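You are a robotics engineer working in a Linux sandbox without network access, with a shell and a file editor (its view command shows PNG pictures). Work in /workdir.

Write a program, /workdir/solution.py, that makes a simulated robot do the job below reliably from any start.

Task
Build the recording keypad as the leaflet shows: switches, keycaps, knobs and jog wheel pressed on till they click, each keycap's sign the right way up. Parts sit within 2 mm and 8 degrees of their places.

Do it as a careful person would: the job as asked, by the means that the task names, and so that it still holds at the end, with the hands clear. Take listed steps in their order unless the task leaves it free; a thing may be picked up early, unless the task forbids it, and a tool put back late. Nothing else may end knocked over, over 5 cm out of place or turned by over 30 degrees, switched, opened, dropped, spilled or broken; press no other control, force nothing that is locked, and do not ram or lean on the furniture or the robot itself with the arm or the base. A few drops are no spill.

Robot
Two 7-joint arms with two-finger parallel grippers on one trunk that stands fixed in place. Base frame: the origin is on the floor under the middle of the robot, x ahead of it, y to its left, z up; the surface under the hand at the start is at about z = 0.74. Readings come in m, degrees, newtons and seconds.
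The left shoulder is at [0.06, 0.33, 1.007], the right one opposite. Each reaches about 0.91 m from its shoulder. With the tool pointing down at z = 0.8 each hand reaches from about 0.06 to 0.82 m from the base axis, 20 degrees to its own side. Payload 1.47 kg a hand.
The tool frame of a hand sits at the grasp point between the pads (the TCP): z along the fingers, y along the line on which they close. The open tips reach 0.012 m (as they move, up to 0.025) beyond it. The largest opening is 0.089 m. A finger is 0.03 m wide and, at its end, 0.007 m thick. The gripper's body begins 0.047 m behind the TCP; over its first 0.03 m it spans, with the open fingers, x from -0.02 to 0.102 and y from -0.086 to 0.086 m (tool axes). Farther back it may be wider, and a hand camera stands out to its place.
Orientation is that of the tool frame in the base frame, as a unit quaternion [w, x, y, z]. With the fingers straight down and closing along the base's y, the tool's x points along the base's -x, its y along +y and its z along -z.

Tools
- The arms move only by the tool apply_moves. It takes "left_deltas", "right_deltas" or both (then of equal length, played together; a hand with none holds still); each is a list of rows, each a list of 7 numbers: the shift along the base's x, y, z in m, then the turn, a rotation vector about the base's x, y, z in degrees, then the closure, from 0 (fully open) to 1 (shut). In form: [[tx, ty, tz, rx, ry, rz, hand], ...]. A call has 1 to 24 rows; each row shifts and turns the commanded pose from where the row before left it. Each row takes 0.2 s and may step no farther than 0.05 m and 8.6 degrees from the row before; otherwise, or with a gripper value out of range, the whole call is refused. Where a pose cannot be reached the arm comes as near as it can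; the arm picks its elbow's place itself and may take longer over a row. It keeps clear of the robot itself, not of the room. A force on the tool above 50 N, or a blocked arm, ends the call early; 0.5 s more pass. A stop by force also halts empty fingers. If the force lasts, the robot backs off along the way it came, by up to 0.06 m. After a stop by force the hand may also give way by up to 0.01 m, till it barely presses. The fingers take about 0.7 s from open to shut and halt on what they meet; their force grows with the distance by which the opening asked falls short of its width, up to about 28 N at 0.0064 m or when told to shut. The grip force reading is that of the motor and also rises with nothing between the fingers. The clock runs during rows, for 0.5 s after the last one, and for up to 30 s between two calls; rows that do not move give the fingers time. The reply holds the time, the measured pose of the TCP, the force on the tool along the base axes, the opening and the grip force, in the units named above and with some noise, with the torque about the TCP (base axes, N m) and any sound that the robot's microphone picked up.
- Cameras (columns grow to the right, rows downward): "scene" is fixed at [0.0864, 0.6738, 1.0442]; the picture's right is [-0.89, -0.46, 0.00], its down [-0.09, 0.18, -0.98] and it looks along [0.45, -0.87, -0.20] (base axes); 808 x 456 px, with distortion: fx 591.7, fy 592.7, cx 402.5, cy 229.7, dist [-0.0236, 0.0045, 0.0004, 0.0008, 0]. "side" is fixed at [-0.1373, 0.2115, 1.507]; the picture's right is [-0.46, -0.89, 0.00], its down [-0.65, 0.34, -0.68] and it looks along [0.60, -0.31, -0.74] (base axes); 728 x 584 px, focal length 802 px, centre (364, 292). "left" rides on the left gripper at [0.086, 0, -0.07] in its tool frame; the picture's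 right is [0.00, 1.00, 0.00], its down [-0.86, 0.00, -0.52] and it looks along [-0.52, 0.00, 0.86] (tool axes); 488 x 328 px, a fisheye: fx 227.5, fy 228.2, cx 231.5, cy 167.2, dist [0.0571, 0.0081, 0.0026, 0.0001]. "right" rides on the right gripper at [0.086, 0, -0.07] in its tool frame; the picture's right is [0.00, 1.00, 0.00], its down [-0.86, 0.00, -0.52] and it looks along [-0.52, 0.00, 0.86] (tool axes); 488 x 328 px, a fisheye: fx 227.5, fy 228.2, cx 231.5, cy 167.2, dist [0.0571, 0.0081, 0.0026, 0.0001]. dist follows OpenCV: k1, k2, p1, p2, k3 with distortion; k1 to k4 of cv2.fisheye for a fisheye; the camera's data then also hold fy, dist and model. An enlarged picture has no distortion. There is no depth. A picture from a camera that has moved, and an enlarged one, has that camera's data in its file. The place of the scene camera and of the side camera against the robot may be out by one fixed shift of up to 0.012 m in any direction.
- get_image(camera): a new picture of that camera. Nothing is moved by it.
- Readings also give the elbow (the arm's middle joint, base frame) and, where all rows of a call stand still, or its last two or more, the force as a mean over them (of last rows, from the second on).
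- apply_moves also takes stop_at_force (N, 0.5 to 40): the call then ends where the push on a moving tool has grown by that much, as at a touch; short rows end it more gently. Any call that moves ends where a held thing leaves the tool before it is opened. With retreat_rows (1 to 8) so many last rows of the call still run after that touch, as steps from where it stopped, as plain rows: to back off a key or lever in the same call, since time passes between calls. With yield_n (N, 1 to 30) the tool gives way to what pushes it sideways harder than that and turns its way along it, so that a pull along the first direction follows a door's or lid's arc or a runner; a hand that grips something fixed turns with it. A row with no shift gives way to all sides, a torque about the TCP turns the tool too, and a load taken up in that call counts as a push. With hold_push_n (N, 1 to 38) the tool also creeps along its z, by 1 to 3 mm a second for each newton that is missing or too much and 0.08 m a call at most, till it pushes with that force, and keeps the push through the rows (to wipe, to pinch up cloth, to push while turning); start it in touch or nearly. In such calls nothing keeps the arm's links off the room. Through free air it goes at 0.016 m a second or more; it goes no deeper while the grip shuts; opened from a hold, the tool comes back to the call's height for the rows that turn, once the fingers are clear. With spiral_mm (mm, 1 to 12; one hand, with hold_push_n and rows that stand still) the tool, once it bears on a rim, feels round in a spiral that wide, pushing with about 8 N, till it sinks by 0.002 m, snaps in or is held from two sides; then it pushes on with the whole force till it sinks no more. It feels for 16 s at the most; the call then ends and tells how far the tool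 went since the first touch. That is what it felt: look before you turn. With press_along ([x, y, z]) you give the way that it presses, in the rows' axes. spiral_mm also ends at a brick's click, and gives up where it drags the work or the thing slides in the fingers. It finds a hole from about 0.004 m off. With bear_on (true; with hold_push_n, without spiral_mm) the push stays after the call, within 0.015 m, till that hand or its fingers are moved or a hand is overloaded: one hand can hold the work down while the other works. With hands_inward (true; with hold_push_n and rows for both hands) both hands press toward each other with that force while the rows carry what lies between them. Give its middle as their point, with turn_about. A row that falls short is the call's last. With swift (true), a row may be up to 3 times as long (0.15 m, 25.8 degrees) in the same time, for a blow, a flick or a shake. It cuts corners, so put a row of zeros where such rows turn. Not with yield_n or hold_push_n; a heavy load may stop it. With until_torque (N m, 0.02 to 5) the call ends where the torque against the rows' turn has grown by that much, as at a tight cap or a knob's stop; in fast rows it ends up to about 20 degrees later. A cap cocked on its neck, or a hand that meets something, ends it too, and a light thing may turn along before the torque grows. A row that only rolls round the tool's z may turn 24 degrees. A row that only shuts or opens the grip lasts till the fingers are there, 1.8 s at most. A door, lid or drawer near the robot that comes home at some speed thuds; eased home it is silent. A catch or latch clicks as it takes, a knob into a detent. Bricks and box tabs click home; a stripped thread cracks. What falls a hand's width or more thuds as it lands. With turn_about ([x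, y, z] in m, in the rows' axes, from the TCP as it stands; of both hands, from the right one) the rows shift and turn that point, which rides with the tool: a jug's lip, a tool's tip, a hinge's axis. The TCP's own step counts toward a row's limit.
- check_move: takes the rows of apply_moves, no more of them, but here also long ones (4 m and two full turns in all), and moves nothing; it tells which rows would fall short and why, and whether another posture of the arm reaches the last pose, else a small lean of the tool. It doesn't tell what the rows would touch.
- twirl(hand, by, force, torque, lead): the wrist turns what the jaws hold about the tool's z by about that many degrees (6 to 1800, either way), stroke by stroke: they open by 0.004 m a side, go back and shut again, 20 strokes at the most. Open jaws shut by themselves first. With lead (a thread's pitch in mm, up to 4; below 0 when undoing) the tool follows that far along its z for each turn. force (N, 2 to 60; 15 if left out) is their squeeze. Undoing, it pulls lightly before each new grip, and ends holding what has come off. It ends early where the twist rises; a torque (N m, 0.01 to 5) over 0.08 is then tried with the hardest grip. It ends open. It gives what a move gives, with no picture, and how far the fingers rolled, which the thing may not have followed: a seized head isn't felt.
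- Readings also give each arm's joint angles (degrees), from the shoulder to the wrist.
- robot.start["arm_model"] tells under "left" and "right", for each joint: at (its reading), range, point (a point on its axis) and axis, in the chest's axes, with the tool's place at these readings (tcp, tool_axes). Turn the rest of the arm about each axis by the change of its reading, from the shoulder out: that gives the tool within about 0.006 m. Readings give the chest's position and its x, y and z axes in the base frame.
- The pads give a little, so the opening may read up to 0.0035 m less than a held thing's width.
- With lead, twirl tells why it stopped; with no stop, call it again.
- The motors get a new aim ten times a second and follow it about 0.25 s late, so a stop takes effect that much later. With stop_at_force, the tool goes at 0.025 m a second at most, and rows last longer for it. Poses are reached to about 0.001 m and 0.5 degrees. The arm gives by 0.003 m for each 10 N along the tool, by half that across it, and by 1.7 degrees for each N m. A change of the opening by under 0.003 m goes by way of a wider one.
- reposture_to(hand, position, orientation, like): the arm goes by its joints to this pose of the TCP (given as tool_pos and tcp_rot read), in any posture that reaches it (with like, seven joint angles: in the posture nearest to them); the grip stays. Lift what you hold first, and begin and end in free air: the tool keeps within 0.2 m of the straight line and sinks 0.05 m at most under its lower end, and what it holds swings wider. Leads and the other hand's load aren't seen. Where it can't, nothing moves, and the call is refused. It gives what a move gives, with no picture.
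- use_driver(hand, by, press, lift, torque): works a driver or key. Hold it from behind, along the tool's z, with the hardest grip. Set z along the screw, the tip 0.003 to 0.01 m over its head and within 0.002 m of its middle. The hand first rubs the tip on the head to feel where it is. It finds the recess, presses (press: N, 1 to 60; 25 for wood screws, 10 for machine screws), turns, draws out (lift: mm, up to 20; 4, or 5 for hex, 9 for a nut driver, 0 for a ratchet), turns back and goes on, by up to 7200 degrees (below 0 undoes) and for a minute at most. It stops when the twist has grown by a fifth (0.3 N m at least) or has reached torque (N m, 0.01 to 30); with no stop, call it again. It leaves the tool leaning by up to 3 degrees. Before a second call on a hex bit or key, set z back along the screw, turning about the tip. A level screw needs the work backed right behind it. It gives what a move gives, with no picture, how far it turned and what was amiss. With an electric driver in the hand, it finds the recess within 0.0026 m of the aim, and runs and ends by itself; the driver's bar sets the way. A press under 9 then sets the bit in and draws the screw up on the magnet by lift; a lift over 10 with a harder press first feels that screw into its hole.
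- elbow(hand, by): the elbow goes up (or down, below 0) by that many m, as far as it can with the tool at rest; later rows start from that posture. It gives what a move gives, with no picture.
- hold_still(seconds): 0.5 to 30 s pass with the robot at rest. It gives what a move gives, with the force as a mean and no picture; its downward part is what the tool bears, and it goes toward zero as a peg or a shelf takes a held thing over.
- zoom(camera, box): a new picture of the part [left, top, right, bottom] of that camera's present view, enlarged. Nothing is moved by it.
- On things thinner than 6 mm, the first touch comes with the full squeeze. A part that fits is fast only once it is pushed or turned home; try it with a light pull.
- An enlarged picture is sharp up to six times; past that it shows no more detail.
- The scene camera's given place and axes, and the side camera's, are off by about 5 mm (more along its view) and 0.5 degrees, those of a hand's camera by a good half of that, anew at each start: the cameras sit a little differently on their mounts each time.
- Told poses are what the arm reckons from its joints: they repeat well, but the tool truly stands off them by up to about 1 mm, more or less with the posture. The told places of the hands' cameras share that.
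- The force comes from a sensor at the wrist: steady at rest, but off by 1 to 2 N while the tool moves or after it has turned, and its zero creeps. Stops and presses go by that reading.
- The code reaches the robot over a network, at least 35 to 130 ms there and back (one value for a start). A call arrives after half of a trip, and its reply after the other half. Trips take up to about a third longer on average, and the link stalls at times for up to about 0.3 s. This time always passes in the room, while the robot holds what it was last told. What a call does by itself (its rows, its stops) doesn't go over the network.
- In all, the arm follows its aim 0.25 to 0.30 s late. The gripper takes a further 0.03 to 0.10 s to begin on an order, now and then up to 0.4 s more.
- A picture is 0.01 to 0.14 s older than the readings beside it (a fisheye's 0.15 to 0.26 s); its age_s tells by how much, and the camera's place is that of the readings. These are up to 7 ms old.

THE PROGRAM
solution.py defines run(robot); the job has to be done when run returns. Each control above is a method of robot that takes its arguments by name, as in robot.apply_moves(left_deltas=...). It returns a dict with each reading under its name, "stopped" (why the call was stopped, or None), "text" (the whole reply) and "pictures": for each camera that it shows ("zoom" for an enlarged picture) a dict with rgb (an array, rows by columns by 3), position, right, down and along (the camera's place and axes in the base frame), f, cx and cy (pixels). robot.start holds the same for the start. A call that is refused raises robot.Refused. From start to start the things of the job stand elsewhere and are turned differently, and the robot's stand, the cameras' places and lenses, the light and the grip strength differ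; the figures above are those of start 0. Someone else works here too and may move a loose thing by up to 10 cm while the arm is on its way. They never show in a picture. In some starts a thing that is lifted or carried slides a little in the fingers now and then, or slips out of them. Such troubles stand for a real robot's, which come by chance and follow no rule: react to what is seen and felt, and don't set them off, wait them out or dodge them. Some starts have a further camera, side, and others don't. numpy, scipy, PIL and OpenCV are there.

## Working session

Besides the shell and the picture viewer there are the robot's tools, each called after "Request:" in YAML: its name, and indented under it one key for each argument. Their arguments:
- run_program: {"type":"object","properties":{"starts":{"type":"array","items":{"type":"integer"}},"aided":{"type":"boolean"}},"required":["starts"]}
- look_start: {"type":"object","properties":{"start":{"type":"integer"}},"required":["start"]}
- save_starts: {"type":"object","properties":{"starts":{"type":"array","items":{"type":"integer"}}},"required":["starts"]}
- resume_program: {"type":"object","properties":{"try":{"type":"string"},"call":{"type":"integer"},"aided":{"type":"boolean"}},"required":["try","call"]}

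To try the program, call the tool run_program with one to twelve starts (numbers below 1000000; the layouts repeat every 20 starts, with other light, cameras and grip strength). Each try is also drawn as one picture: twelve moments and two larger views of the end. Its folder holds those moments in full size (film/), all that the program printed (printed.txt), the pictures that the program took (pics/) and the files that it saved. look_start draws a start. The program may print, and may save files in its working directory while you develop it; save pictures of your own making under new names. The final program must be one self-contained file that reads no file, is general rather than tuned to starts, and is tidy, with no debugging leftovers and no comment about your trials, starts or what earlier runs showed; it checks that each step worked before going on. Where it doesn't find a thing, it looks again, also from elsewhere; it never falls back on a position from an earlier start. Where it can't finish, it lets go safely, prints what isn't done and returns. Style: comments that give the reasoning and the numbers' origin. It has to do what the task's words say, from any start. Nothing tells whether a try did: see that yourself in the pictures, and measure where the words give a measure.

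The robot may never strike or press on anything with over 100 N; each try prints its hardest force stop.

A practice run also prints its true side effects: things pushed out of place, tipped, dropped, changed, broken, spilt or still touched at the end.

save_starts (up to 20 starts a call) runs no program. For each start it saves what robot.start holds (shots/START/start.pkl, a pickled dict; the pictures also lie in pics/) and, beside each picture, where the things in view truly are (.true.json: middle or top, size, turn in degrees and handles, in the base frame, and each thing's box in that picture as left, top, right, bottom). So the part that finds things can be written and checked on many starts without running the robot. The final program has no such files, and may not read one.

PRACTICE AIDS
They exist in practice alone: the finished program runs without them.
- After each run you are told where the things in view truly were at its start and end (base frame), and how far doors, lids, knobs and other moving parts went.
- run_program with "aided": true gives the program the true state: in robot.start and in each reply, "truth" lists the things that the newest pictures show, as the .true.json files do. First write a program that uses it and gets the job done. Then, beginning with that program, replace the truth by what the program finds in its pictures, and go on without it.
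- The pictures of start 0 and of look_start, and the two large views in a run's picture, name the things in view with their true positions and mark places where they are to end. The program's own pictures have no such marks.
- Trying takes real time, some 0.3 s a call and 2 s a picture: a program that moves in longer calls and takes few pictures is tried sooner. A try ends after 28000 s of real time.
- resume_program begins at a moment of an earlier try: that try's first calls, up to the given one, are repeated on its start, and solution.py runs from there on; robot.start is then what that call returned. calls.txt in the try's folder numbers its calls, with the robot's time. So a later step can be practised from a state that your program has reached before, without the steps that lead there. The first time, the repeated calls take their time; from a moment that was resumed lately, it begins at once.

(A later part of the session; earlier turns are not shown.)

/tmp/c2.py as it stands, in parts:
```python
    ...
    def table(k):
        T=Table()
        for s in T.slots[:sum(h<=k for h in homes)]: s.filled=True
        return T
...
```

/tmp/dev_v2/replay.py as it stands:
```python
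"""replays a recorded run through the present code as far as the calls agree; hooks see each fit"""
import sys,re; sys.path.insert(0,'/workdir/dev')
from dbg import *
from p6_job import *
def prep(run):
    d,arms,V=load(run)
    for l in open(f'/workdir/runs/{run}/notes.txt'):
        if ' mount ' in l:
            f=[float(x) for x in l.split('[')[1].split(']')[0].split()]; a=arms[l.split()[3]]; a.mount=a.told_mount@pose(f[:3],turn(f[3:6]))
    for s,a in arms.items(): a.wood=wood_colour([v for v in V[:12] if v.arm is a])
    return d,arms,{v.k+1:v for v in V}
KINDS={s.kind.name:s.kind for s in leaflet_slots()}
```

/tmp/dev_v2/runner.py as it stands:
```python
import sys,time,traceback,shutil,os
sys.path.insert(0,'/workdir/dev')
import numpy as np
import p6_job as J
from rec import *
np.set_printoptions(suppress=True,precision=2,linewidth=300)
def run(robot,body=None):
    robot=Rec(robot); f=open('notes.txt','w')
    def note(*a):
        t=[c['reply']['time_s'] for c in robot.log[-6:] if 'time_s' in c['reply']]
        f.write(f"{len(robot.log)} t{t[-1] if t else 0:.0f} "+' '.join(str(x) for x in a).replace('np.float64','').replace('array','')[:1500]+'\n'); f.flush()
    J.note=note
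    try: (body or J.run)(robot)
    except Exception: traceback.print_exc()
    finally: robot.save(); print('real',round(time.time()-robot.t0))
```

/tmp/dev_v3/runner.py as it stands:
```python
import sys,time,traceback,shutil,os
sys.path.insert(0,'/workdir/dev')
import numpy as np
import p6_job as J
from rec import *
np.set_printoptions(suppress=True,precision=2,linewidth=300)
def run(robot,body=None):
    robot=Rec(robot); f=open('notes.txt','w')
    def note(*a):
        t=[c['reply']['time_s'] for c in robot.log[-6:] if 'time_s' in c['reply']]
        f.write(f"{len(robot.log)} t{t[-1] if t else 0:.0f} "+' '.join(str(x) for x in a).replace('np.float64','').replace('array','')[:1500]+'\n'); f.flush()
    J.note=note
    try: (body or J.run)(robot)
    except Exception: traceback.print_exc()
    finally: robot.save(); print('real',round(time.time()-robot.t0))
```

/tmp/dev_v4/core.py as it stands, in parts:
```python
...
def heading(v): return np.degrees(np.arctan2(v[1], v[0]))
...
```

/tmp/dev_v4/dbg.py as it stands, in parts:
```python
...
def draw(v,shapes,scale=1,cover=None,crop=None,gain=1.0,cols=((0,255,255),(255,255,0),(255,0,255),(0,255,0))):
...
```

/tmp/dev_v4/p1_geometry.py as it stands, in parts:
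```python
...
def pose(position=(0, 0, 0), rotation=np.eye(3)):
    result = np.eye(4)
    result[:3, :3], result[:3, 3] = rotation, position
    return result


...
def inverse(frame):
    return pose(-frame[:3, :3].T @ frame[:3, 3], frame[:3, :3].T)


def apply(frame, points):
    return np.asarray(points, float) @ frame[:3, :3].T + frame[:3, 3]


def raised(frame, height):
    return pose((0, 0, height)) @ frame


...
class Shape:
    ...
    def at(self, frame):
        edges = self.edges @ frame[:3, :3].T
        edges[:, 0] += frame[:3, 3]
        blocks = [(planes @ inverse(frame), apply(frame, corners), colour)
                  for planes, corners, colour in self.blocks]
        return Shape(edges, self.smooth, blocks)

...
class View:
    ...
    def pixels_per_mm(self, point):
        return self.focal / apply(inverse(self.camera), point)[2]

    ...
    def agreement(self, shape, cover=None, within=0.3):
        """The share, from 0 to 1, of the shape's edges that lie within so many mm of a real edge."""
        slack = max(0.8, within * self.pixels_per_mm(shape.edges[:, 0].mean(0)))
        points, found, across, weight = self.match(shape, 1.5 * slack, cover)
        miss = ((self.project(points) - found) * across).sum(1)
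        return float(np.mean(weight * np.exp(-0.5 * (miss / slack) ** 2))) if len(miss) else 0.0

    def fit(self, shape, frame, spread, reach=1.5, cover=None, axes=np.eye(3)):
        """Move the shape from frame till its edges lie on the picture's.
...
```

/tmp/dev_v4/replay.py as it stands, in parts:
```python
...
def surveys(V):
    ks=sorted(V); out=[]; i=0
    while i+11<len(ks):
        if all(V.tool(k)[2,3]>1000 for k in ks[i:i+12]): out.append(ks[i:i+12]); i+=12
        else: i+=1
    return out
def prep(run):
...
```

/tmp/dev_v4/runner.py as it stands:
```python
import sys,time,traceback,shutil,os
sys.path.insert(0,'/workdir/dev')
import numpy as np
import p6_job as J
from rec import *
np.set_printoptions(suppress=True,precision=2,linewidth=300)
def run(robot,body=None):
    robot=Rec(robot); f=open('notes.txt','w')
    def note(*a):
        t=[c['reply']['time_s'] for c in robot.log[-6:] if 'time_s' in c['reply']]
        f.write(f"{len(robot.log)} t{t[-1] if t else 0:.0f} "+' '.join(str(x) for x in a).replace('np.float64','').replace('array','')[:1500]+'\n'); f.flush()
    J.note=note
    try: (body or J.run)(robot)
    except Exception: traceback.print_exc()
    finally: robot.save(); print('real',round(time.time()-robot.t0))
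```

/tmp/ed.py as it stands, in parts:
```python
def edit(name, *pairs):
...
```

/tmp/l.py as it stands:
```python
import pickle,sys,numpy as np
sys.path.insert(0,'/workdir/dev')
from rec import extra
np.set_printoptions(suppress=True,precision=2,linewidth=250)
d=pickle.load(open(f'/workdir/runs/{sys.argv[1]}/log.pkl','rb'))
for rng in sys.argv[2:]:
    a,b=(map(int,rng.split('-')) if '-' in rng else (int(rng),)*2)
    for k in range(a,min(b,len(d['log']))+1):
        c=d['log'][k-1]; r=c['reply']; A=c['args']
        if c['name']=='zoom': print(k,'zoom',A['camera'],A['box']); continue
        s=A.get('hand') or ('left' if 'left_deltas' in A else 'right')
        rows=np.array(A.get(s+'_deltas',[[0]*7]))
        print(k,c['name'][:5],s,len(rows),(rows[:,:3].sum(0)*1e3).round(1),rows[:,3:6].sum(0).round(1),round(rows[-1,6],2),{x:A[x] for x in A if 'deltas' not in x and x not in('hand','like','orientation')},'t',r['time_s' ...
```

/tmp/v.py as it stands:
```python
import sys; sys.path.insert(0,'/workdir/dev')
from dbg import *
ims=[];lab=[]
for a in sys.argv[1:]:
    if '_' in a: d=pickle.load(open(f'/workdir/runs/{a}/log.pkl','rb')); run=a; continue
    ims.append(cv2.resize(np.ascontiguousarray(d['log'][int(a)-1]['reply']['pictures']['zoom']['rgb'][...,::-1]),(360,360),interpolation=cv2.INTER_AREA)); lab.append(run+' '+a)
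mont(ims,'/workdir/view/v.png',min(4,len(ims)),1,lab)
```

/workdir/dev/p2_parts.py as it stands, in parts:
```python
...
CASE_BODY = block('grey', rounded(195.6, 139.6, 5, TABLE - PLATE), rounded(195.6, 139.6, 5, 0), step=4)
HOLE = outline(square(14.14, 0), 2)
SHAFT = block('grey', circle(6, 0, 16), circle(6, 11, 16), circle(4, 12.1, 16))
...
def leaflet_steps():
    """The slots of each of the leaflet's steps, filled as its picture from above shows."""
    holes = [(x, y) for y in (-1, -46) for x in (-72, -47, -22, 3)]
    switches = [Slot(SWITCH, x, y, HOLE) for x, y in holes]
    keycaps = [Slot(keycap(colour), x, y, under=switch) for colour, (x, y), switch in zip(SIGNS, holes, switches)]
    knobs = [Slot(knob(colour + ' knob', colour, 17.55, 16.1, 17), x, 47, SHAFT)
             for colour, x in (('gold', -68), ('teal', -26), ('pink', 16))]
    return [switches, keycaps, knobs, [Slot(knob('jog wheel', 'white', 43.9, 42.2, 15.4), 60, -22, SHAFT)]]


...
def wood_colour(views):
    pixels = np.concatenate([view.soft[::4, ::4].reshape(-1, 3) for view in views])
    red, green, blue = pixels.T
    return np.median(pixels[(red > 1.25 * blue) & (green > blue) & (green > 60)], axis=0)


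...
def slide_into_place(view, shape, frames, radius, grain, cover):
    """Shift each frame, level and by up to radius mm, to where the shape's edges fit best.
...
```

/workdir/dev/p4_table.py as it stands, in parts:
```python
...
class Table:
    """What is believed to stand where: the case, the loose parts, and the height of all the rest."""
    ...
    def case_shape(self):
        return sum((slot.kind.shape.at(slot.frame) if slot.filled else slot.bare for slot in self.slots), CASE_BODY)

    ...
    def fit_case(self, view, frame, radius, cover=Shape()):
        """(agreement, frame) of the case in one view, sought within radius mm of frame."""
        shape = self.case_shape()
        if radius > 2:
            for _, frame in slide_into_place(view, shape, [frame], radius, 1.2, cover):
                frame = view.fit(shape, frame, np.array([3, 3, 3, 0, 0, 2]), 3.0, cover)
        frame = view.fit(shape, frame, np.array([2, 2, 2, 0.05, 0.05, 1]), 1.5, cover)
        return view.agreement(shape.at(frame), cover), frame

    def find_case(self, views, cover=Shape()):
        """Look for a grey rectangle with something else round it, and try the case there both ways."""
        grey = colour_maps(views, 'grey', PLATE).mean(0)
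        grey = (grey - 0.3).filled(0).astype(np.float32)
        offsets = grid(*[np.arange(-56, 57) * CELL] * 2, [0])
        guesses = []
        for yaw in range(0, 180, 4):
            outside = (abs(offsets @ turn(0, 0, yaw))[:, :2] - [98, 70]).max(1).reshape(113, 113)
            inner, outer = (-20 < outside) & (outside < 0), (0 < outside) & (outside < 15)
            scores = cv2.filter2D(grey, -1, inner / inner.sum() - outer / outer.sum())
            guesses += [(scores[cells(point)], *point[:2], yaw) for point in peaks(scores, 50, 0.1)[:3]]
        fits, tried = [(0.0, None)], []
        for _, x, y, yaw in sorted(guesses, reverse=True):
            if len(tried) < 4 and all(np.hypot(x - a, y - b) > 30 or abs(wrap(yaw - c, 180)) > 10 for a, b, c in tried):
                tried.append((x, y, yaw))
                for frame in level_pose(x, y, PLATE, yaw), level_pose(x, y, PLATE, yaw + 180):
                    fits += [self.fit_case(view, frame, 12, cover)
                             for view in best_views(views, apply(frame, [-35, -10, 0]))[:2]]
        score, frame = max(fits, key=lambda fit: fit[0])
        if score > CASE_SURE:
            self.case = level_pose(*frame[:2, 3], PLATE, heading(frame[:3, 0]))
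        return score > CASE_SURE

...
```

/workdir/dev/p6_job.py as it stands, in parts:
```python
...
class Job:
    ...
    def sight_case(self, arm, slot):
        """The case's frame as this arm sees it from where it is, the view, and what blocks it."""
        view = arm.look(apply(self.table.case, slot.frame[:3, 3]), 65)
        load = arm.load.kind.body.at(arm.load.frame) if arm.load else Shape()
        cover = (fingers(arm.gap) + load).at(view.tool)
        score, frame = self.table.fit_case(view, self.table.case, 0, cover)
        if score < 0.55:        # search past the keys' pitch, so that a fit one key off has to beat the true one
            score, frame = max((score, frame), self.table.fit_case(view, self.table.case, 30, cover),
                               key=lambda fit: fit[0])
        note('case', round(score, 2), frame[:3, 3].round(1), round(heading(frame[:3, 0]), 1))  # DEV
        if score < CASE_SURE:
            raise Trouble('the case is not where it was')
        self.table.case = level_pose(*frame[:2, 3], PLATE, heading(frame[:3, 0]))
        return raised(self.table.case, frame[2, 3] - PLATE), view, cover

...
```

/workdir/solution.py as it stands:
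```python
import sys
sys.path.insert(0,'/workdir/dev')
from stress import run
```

```bash
cd /workdir
cat runs/016_start43/notes.txt | cut -c1-250; grep -h " mount " runs/01[2356]_*/notes.txt | awk '{print $NF}' | sort -n | tr '\n' ' '; timeout 100 python3 /tmp/l.py 016_start43 25-34 | cut -c1-260
```

```text
32 t42 mount left 4 [ 0.23  3.39 -4.76  0.08 -0.07  0.64  1.5   4.67 -0.57] 10.66
32 t42 TROUBLE the views of the case do not agree
63 t84 mount left 3 [ 6.4   2.36 -5.62  0.15  0.17  0.27  2.15  1.07 -0.21] 12.85
63 t84 TROUBLE the views of the case do not agree
94 t129 mount left 4 [ 0.13  3.42 -4.86  0.09 -0.01  0.51  1.82  4.12 -0.42] 10.33
94 t129 TROUBLE the views of the case do not agree
0.05 0.08 0.09 0.1 0.1 0.1 0.1 0.11 0.11 0.12 0.13 0.13 0.13 0.13 0.13 0.14 0.15 0.15 0.15 0.15 0.15 0.15 0.15 0.16 0.17 0.17 0.17 0.17 0.17 0.18 0.18 0.18 0.18 0.18 0.18 0.18 0.18 0.19 0.2 0.2 0.21 0.21 0.22 0.23 0.23 0.23 0.24 0.25 0.25 0.25 0.26 0.26 0.27 0.27 0.31 0.32 0.33 0.34 0.34 0.35 0.38 0.4 0.4 0.46 0.55 0.99 10.33 10.66 12.85 25 apply left 19 [  72.2   19.8 -188.3] [ -0.2  -0.1 -68.5] 0.0 {} t 29.3 pos [572.4 105.7 861.8] F [-0.2, 0.2, 0.4] gap 88.8 J [  -9   28   37  104  -21   55 -121] []
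26 zoom left [150, 69, 313, 232]
27 apply left 17 [-0.3 -0.3 50.2] [-0.2  0.1 89.9] 0.0 {} t 33.5 pos [573.  105.4 912.2] F [-0.1, 0.9, 1.2] gap 88.8 J [  3  21  24 100 -10  60 -39] []
28 zoom left [166, 65, 299, 197]
29 apply left 17 [ -0.9   0.  -50.2] [ 0.1  0.2 90. ] 0.0 {} t 37.7 pos [571.9 106.  861.5] F [0.4, 1.1, 1.2] gap 88.8 J [ 15  24  10 104  -5  52  48] []
30 zoom left [150, 70, 313, 233]
31 apply left 17 [ 0.2 -0.6 30.5] [ 0.1  0.1 90.1] 0.0 {} t 41.9 pos [571.4 106.  891.4] F [-0.3, 0.7, 0.7] gap 88.8 J [ 27  21  -4 102   2  57 134] []
32 zoom left [160, 67, 304, 210]
33 apply left 3 [0. 0. 0.] [0. 0. 0.] 0.0 {} t 43.5 pos [571.4 106.  891.4] F [-0.4, 0.6, 0.6] gap 88.8 J [ 27  21  -4 102   2  57 134] []
34 apply left 4 [  0.    0.  158.6] [0. 0. 0.] 0.0 {} t 44.9 pos [ 571.3  106.2 1050.1] F [-0.1, 0.6, 0.1] gap 88.8 J [ 27  16  -4  83   1  81 134] []
```

```bash
cd /workdir; cat > /tmp/c3.py <<'E'
import sys; sys.path.insert(0,'/workdir/dev')
from replay import *
d,arms,V=prep('016_start43')
for a in arms.values(): a.mount=a.told_mount
ims=[]
for ks in surveys(V):
    views=[V[k] for k in ks]
    for a in arms.values(): a.wood=wood_colour([v for v in views if v.arm is a])
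    T=Table(); print(T.find_case(views),T.case[:3,3],heading(T.case[:3,0]))
    later=[k for k in sorted(V) if k>ks[-1]][:4]
    for k in later:
        v=V[k]; sc,fr=T.fit_case(v,T.case,20); print(k,round(sc,2),fr[:3,3],round(heading(fr[:3,0]),1), [round(x,2) for x in (T.fit_case(v,T.case,10)[0],T.fit_case(v,T.case,30)[0])])
        if len(ims)<4: ims.append(draw(v,[T.case_shape().at(fr)],0.9))
cv2.imwrite('/workdir/view/v.png',np.hstack(ims))
E
timeout 300 python3 /tmp/c3.py
```

```text
True [577.08  69.36 762.  ] -98.11315754988108
26 0.71 [584.46  64.44 756.18] -98.1 [0.71, 0.71]
28 0.78 [573.84  68.32 756.39] -98.1 [0.78, 0.78]
30 0.45 [573.4   82.39 756.49] -98.0 [0.73, 0.45]
32 0.44 [583.78  78.18 756.16] -98.0 [0.44, 0.44]
True [577.31  69.12 762.  ] -98.0319544730673
57 0.72 [584.65  64.58 756.12] -98.0 [0.72, 0.72]
59 0.76 [573.94  68.43 756.22] -98.1 [0.76, 0.76]
61 0.46 [573.32  82.72 756.7 ] -98.0 [0.74, 0.46]
63 0.29 [583.97  79.66 756.15] -98.0 [0.29, 0.29]
True [576.79  69.6  762.  ] -98.12560256639071
88 0.69 [584.59  64.44 755.82] -98.0 [0.69, 0.69]
90 0.78 [573.75  68.66 756.17] -98.1 [0.78, 0.78]
92 0.46 [573.51  82.69 756.59] -98.0 [0.72, 0.46]
94 0.44 [583.59  78.22 756.23] -98.0 [0.44, 0.44]
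```

View /workdir/view/v.png

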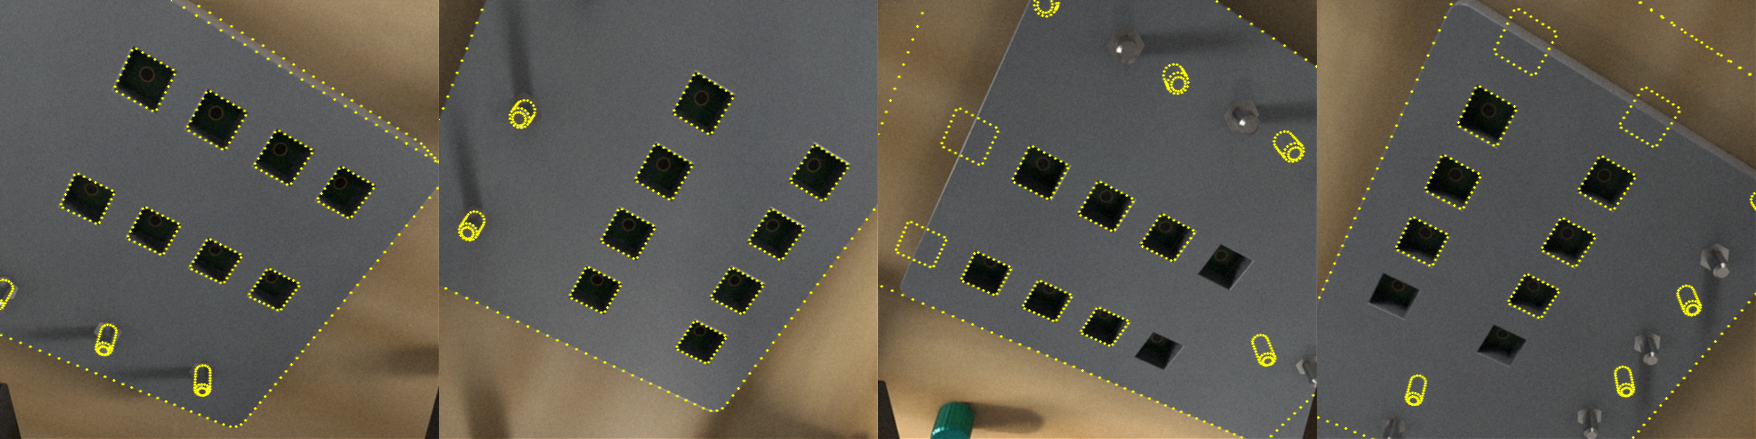

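```bash
cd /workdir; python3 - <<'E'
import sys; sys.path.insert(0,'/tmp')
from ed import edit
edit('p1_geometry.py',("return self.focal / apply(inverse(self.camera), point)[2]","return self.focal / max(apply(inverse(self.camera), point)[2], 1)"))
edit('p4_table.py',
(('        shape = self.case_shape()\n        if radius > 2:','    def find_case'),'''        shape, guesses = self.case_shape(), [frame]
        if radius > 2:
            # The camera may sit some mm off, which changes the size; and the search may lock on one key aside.
            heights = [raised(frame, z) for z in (0, -5, 5)]
            for _, frame in slide_into_place(view, shape, heights, radius, 1.2, cover)[:1]:
                frame = view.fit(shape, frame, np.array([3, 3, 3, 0, 0, 2]), 3.0, cover)
                guesses = [frame @ pose((x, 0, 0)) for x in (0, -KEY_PITCH, KEY_PITCH)]
        frames = [view.fit(shape, guess, np.array([2, 2, 2, 0.05, 0.05, 1]), 1.5, cover) for guess in guesses]
        return max(((view.agreement(shape.at(frame), cover), frame) for frame in frames), key=lambda fit: fit[0])

'''))
edit('p2_parts.py',("HOLE = outline","KEY_PITCH = 25\nHOLE = outline"),("for y in (-1, -46) for x in (-72, -47, -22, 3)]","for y in (-1, -46) for x in range(-72, 4, KEY_PITCH)]"))
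edit('p6_job.py',
("        if score < 0.55:        # search past the keys' pitch, so that a fit one key off has to beat the true one\n","        if score < 0.55:        # a fit that has caught only some of the edges scores up to 0.45\n"),
("self.table.case, 30, cover),","self.table.case, 20, cover),"))
E
timeout 300 python3 /tmp/c3.py | head -5; grep -l " 0.99$" runs/01[2356]_*/notes.txt; for r in 41 44 45 47 49; do echo == $r; grep -E "DROP|TROUBLE" runs/016_start$r/notes.txt | awk '{k=$3 $4 $5 $6 $7; if ($3=="DROP") printf "\n%s", $0; else if ($4!="dropped") printf " |%s %s", $1, $6}' | cut -c1-200; echo; done
```

```text
True [577.08  69.36 762.  ] -98.11521439879698
26 0.71 [584.47  64.44 756.17] -98.1 [0.71, 0.71]
28 0.78 [573.84  68.32 756.38] -98.1 [0.78, 0.78]
30 0.73 [569.98  57.67 756.59] -98.0 [0.73, 0.73]
32 0.68 [580.27  53.38 756.19] -98.1 [0.68, 0.68]
runs/016_start49/notes.txt
== 41
 |48 did
151 t258 DROP switch lean [622. 254. 796.] 0
243 t410 DROP switch slot [541. 120. 814.] 0 |303 met
383 t693 DROP switch slot [519. 122. 814.] 0 |413 has |443 is
523 t1024 DROP purple keycap slot [560.  76. 817.] 0
628 t1227 DROP white keycap slot [512.  76. 817.] 0
743 t1439 DROP green keycap way [579.  20. 810.] 10
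862 t1676 DROP teal knob case [543.  30. 820.] 5 |890 met |917 met |947 met |982 met |1015 met |1045 met |1072 met |1107 met |1134 met |1164 met |1195 met |1253 met |1280 met |1310 met |1337 met |1372

== 44

68 t145 DROP switch slot [591. 140. 813.] 0
148 t303 DROP switch slot [547. 118. 814.] 0
206 t441 DROP switch slot [588. 194. 814.] 0 |234 is |331 fell
398 t884 DROP orange keycap slot [608. 149. 816.] 0
504 t1098 DROP yellow keycap slot [565. 128. 817.] 0 |533 did |595 did
664 t1419 DROP black keycap case [570. 176. 817.] 11 |692 met |732 keycap |761 met |788 met |815 keycap |842 keycap |869 met |898 keycap |927 met |957 did |1024 keycap |1051 keycap |1078 met |1107 key
1359 t3730 DROP gold knob slot [631. 105. 820.] 0
1431 t3844 DROP teal knob way [610. 257. 796.] 10

== 45

49 t114 DROP switch slot [488. 122. 814.] 0
164 t310 DROP switch lean [465. 170. 791.] 0
246 t453 DROP switch slot [464.  53. 814.] 0 |305 met |333 met |367 met |401 met |433 met |506 did
578 t1162 DROP yellow keycap way [557. -43. 797.] 23 |606 keycap
711 t1444 DROP blue keycap case [435.  97. 817.] 14
801 t1596 DROP green keycap case [481.  68. 817.] 13 |829 met |857 met |892 did |920 met |947 met |977 met |1004 met |1031 met |1063 met |1090 met |1117 met |1166 met |1193 met |1223 met |1251 met |12
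1521 t2853 DROP gold knob way [558. 284. 796.] 20
1621 t2996 DROP jog wheel case [487. -20. 819.] 13

== 47

48 t113 DROP switch case [421. -91. 813.] 12
116 t219 DROP switch case [ 363. -112.  813.] 4
215 t384 DROP switch slot [373. -39. 813.] 0

== 49

52 t124 DROP switch way [442. 323. 800.] 9 |80 is
148 t332 DROP switch lean [443. 217. 808.] 0 |177 is |204 met
328 t720 DROP switch slot [419. 208. 813.] 0
488 t980 DROP purple keycap way [289.  50. 794.] 6
556 t1093 DROP white keycap case [427. 101. 817.] 1
635 t1223 DROP black keycap slot [416. 204. 817.] 0 |667 keycap |694 keycap |746 met |773 keycap |825 keycap |854 met |881 keycap |915 did |945 met |1013 keycap
```

```bash
cd /workdir; f(){ awk -v a=$2 -v b=$3 '$1>=a && $1<=b' runs/016_start$1/notes.txt | grep -v " survey " | cut -c1-190; }; f 41 862 950; echo; f 45 801 895; echo; f 44 664 790; echo; f 49 635 780; timeout 300 python3 /tmp/v.py 016_start41 888 915 016_start45 827 855 016_start44 690 730 016_start49 665 744
```

```text
862 t1676 DROP teal knob case [543.  30. 820.] 5
863 t1677 TROUBLE dropped on purpose
888 t1717 inspect teal knob 0.78 (([557.2,  49.8, 770.8]), 7, 90) 
888 t1717 plan left 63.9 move [551.  49. 793.] tw 36 lean 0 [432. 286. 749.] 58 [ 6. -0. 22.]
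890 t1721 TROUBLE the hand met something on its way down
915 t1752 inspect teal knob 0.77 (([557.4,  50.4, 770.8]), 7, 90) 
915 t1752 plan left 67.1 move [557.  50. 791.] tw 36 lean 0 [438. 224. 749.] 111 [ 0. -0. 20.]
917 t1759 TROUBLE the hand met something on its way down
945 t1795 inspect teal knob 0.8 (([556.7,  49.8, 770.8]), 3, 90) 
945 t1795 plan right 61.3 move [546.  49. 793.] tw -32 lean 0 [ 503. -142.  749.] -62 [11.  0. 22.]
947 t1799 TROUBLE the hand met something on its way down

801 t1596 DROP green keycap case [481.  68. 817.] 13
802 t1597 TROUBLE dropped on purpose
827 t1629 examine 0.41 0.53 90 33
827 t1629 inspect green keycap 0.49 (([478.7,  67.2, 771.4]), 31, 33) propped
827 t1629 plan left 48.4 move [490.  69. 797.] tw 42 lean 0 [479.  67. 774.] 46 [-11.  -0.  26.]
829 t1664 TROUBLE the hand met something on its way down
854 t1706 examine 0.36 0.53 92 32
854 t1706 inspect green keycap 0.49 (([479.2,  67.4, 770.6]), 31, 32) propped
854 t1706 plan left 63.6 move [485.  69. 793.] tw 43 lean 0 [479.  67. 773.] 46 [-6.  0. 22.]
857 t1744 TROUBLE the hand met something on its way down
882 t1779 examine 0.4 0.52 89 32
882 t1779 inspect green keycap 0.48 (([478.8,  67.5, 770.9]), 31, 32) propped
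884 t1813 examine 0.26 0.54 90 33
884 t1813 inspect green keycap 0.5 (([478.9,  67.4, 771.3]), 31, 33) propped
889 t1855 examine 0.3 0.55 0 33
889 t1855 inspect green keycap 0.51 (([479.2,  67.2, 771.5]), 31, 33) propped
889 t1855 plan right 53.5 move [479.  67. 797.] tw -52 lean 0 [479.  67. 774.] -49 [ 0.  0. 26.]
892 t1889 grip 0.0 [-0.1  0.4 -0. ] [ 10  40  40 100 -32  52  72]
892 t1889 TROUBLE the fingers did not close on the green keycap

664 t1419 DROP black keycap case [570. 176. 817.] 11
665 t1420 TROUBLE dropped on purpose
690 t1461 examine 0.51 0.52 92 92
690 t1461 inspect black keycap 0.51 (([602.5, 173.2, 770.9]), 43, 92) 
690 t1461 plan left 80.3 move [611. 181. 791.] tw -122 lean 0 [ 417. -144.  749.] -85 [11.  0. 20.]
692 t1489 TROUBLE the hand met something on its way down
717 t1534 examine 0.29 0.55 90 95
717 t1534 inspect black keycap 0.51 (([602.4, 173.5, 771.6]), -47, 95) propped
717 t1534 plan left 25.0 move [601. 179. 798.] tw -61 lean 0 [606. 177. 780.] -61 [ 6. -0. 26.]
720 t1567 grip 19.5 [-2.7 -1.2 -1.3] [ -4  32  22 106 -16  46 -50]
723 t1572 hold 0.21 [-0.1 -0.  -0. ] [-0.  0. -0.] gap 17.9
726 t1577 down [-0.2  0.1 -2.8] 3 [0. 0. 0.] False
730 t1583 examine 0.06 0.14 89 100
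730 t1583 inspect black keycap 0.1 (([349.3, 184.7, 747.8]), 48, 100) propped
732 t1614 examine 0.05 0.08 180 70
732 t1614 inspect black keycap 0.05 (([348.4, 196. , 745.5]), -164, 180) 
732 t1614 TROUBLE the black keycap is not where it was seen
757 t1685 examine 0.26 0.42 89 119
757 t1685 inspect black keycap 0.38 (([580. ,  44.7, 787.7]), 34, 119) propped
759 t1719 examine 0.26 0.56 87 93
759 t1719 inspect black keycap 0.52 (([568.5,  53.6, 746.4]), -59, 93) propped
759 t1719 plan left 125.0 move [574.  44. 772.] tw -32 lean 0 [571.  49. 755.] -32 [-11.  -0.  26.]
761 t1755 TROUBLE the hand met something on its way down
786 t1800 examine 0.52 0.5 91 92
786 t1800 inspect black keycap 0.52 (([601.2, 172.7, 770.9]), 28, 91) 
786 t1800 plan left 82.4 move [611. 178. 791.] tw 44 lean 0 [ 417. -145.  749.] 81 [-11.   0.  20.]
788 t1833 TROUBLE the hand met something on its way down

635 t1223 DROP black keycap slot [416. 204. 817.] 0
636 t1224 TROUBLE dropped on purpose
665 t1282 examine 0.06 0.3 91 150
665 t1282 inspect black keycap 0.26 (([519.5,  98. , 765.4]), -179, 150) propped
667 t1312 examine 0.05 0.16 90 23
667 t1312 inspect black keycap 0.12 (([524.8,  97. , 766.6]), -91, 23) propped
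667 t1312 TROUBLE the black keycap is not where it was seen
692 t1380 examine 0.13 0.49 180 59
692 t1380 inspect black keycap 0.45 (([441.8,  58.6, 778.6]), 114, 59) propped
694 t1414 examine 0.23 0.28 87 87
694 t1414 inspect black keycap 0.24 (([464.,  69., 788.]), 0, 87) propped
694 t1414 TROUBLE the black keycap is not where it was seen
742 t1527 examine 0.18 0.51 180 63
742 t1527 inspect black keycap 0.47 (([534.7, 178.3, 779.6]), -125, 63) propped
744 t1561 inspect black keycap 0.69 (([527. , 204.7, 748.9]), 178, 88) 
744 t1561 plan left 100.0 move [538. 205. 769.] tw -165 lean 0 [ 351. -101.  749.] -79 [11. -0. 20.]
746 t1568 TROUBLE the hand met something on its way down
771 t1610 examine 0.23 0.41 180 121
771 t1610 inspect black keycap 0.37 (([517.8,  53.4, 788. ]), 17, 121) propped
773 t1644 examine 0.38 0.49 88 67
773 t1644 inspect black keycap 0.45 (([534.2,  81.5, 779.8]), -101, 67) propped
773 t1644 TROUBLE the black keycap is not where it was seenTraceback (most recent call last):
  File "/tmp/v.py", line 6, in <module>
    ims.append(cv2.resize(np.ascontiguousarray(d['log'][int(a)-1]['reply']['pictures']['zoom']['rgb'][...,::-1]),(360,360),interpolation=cv2.INTER_AREA)); lab.append(run+' '+a)
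                                               ~~~~~~~~~~~~~~~~~~~~~~~~~~~~~~~~~~~~~~~^^^^^^^^
KeyError: 'zoom'
```

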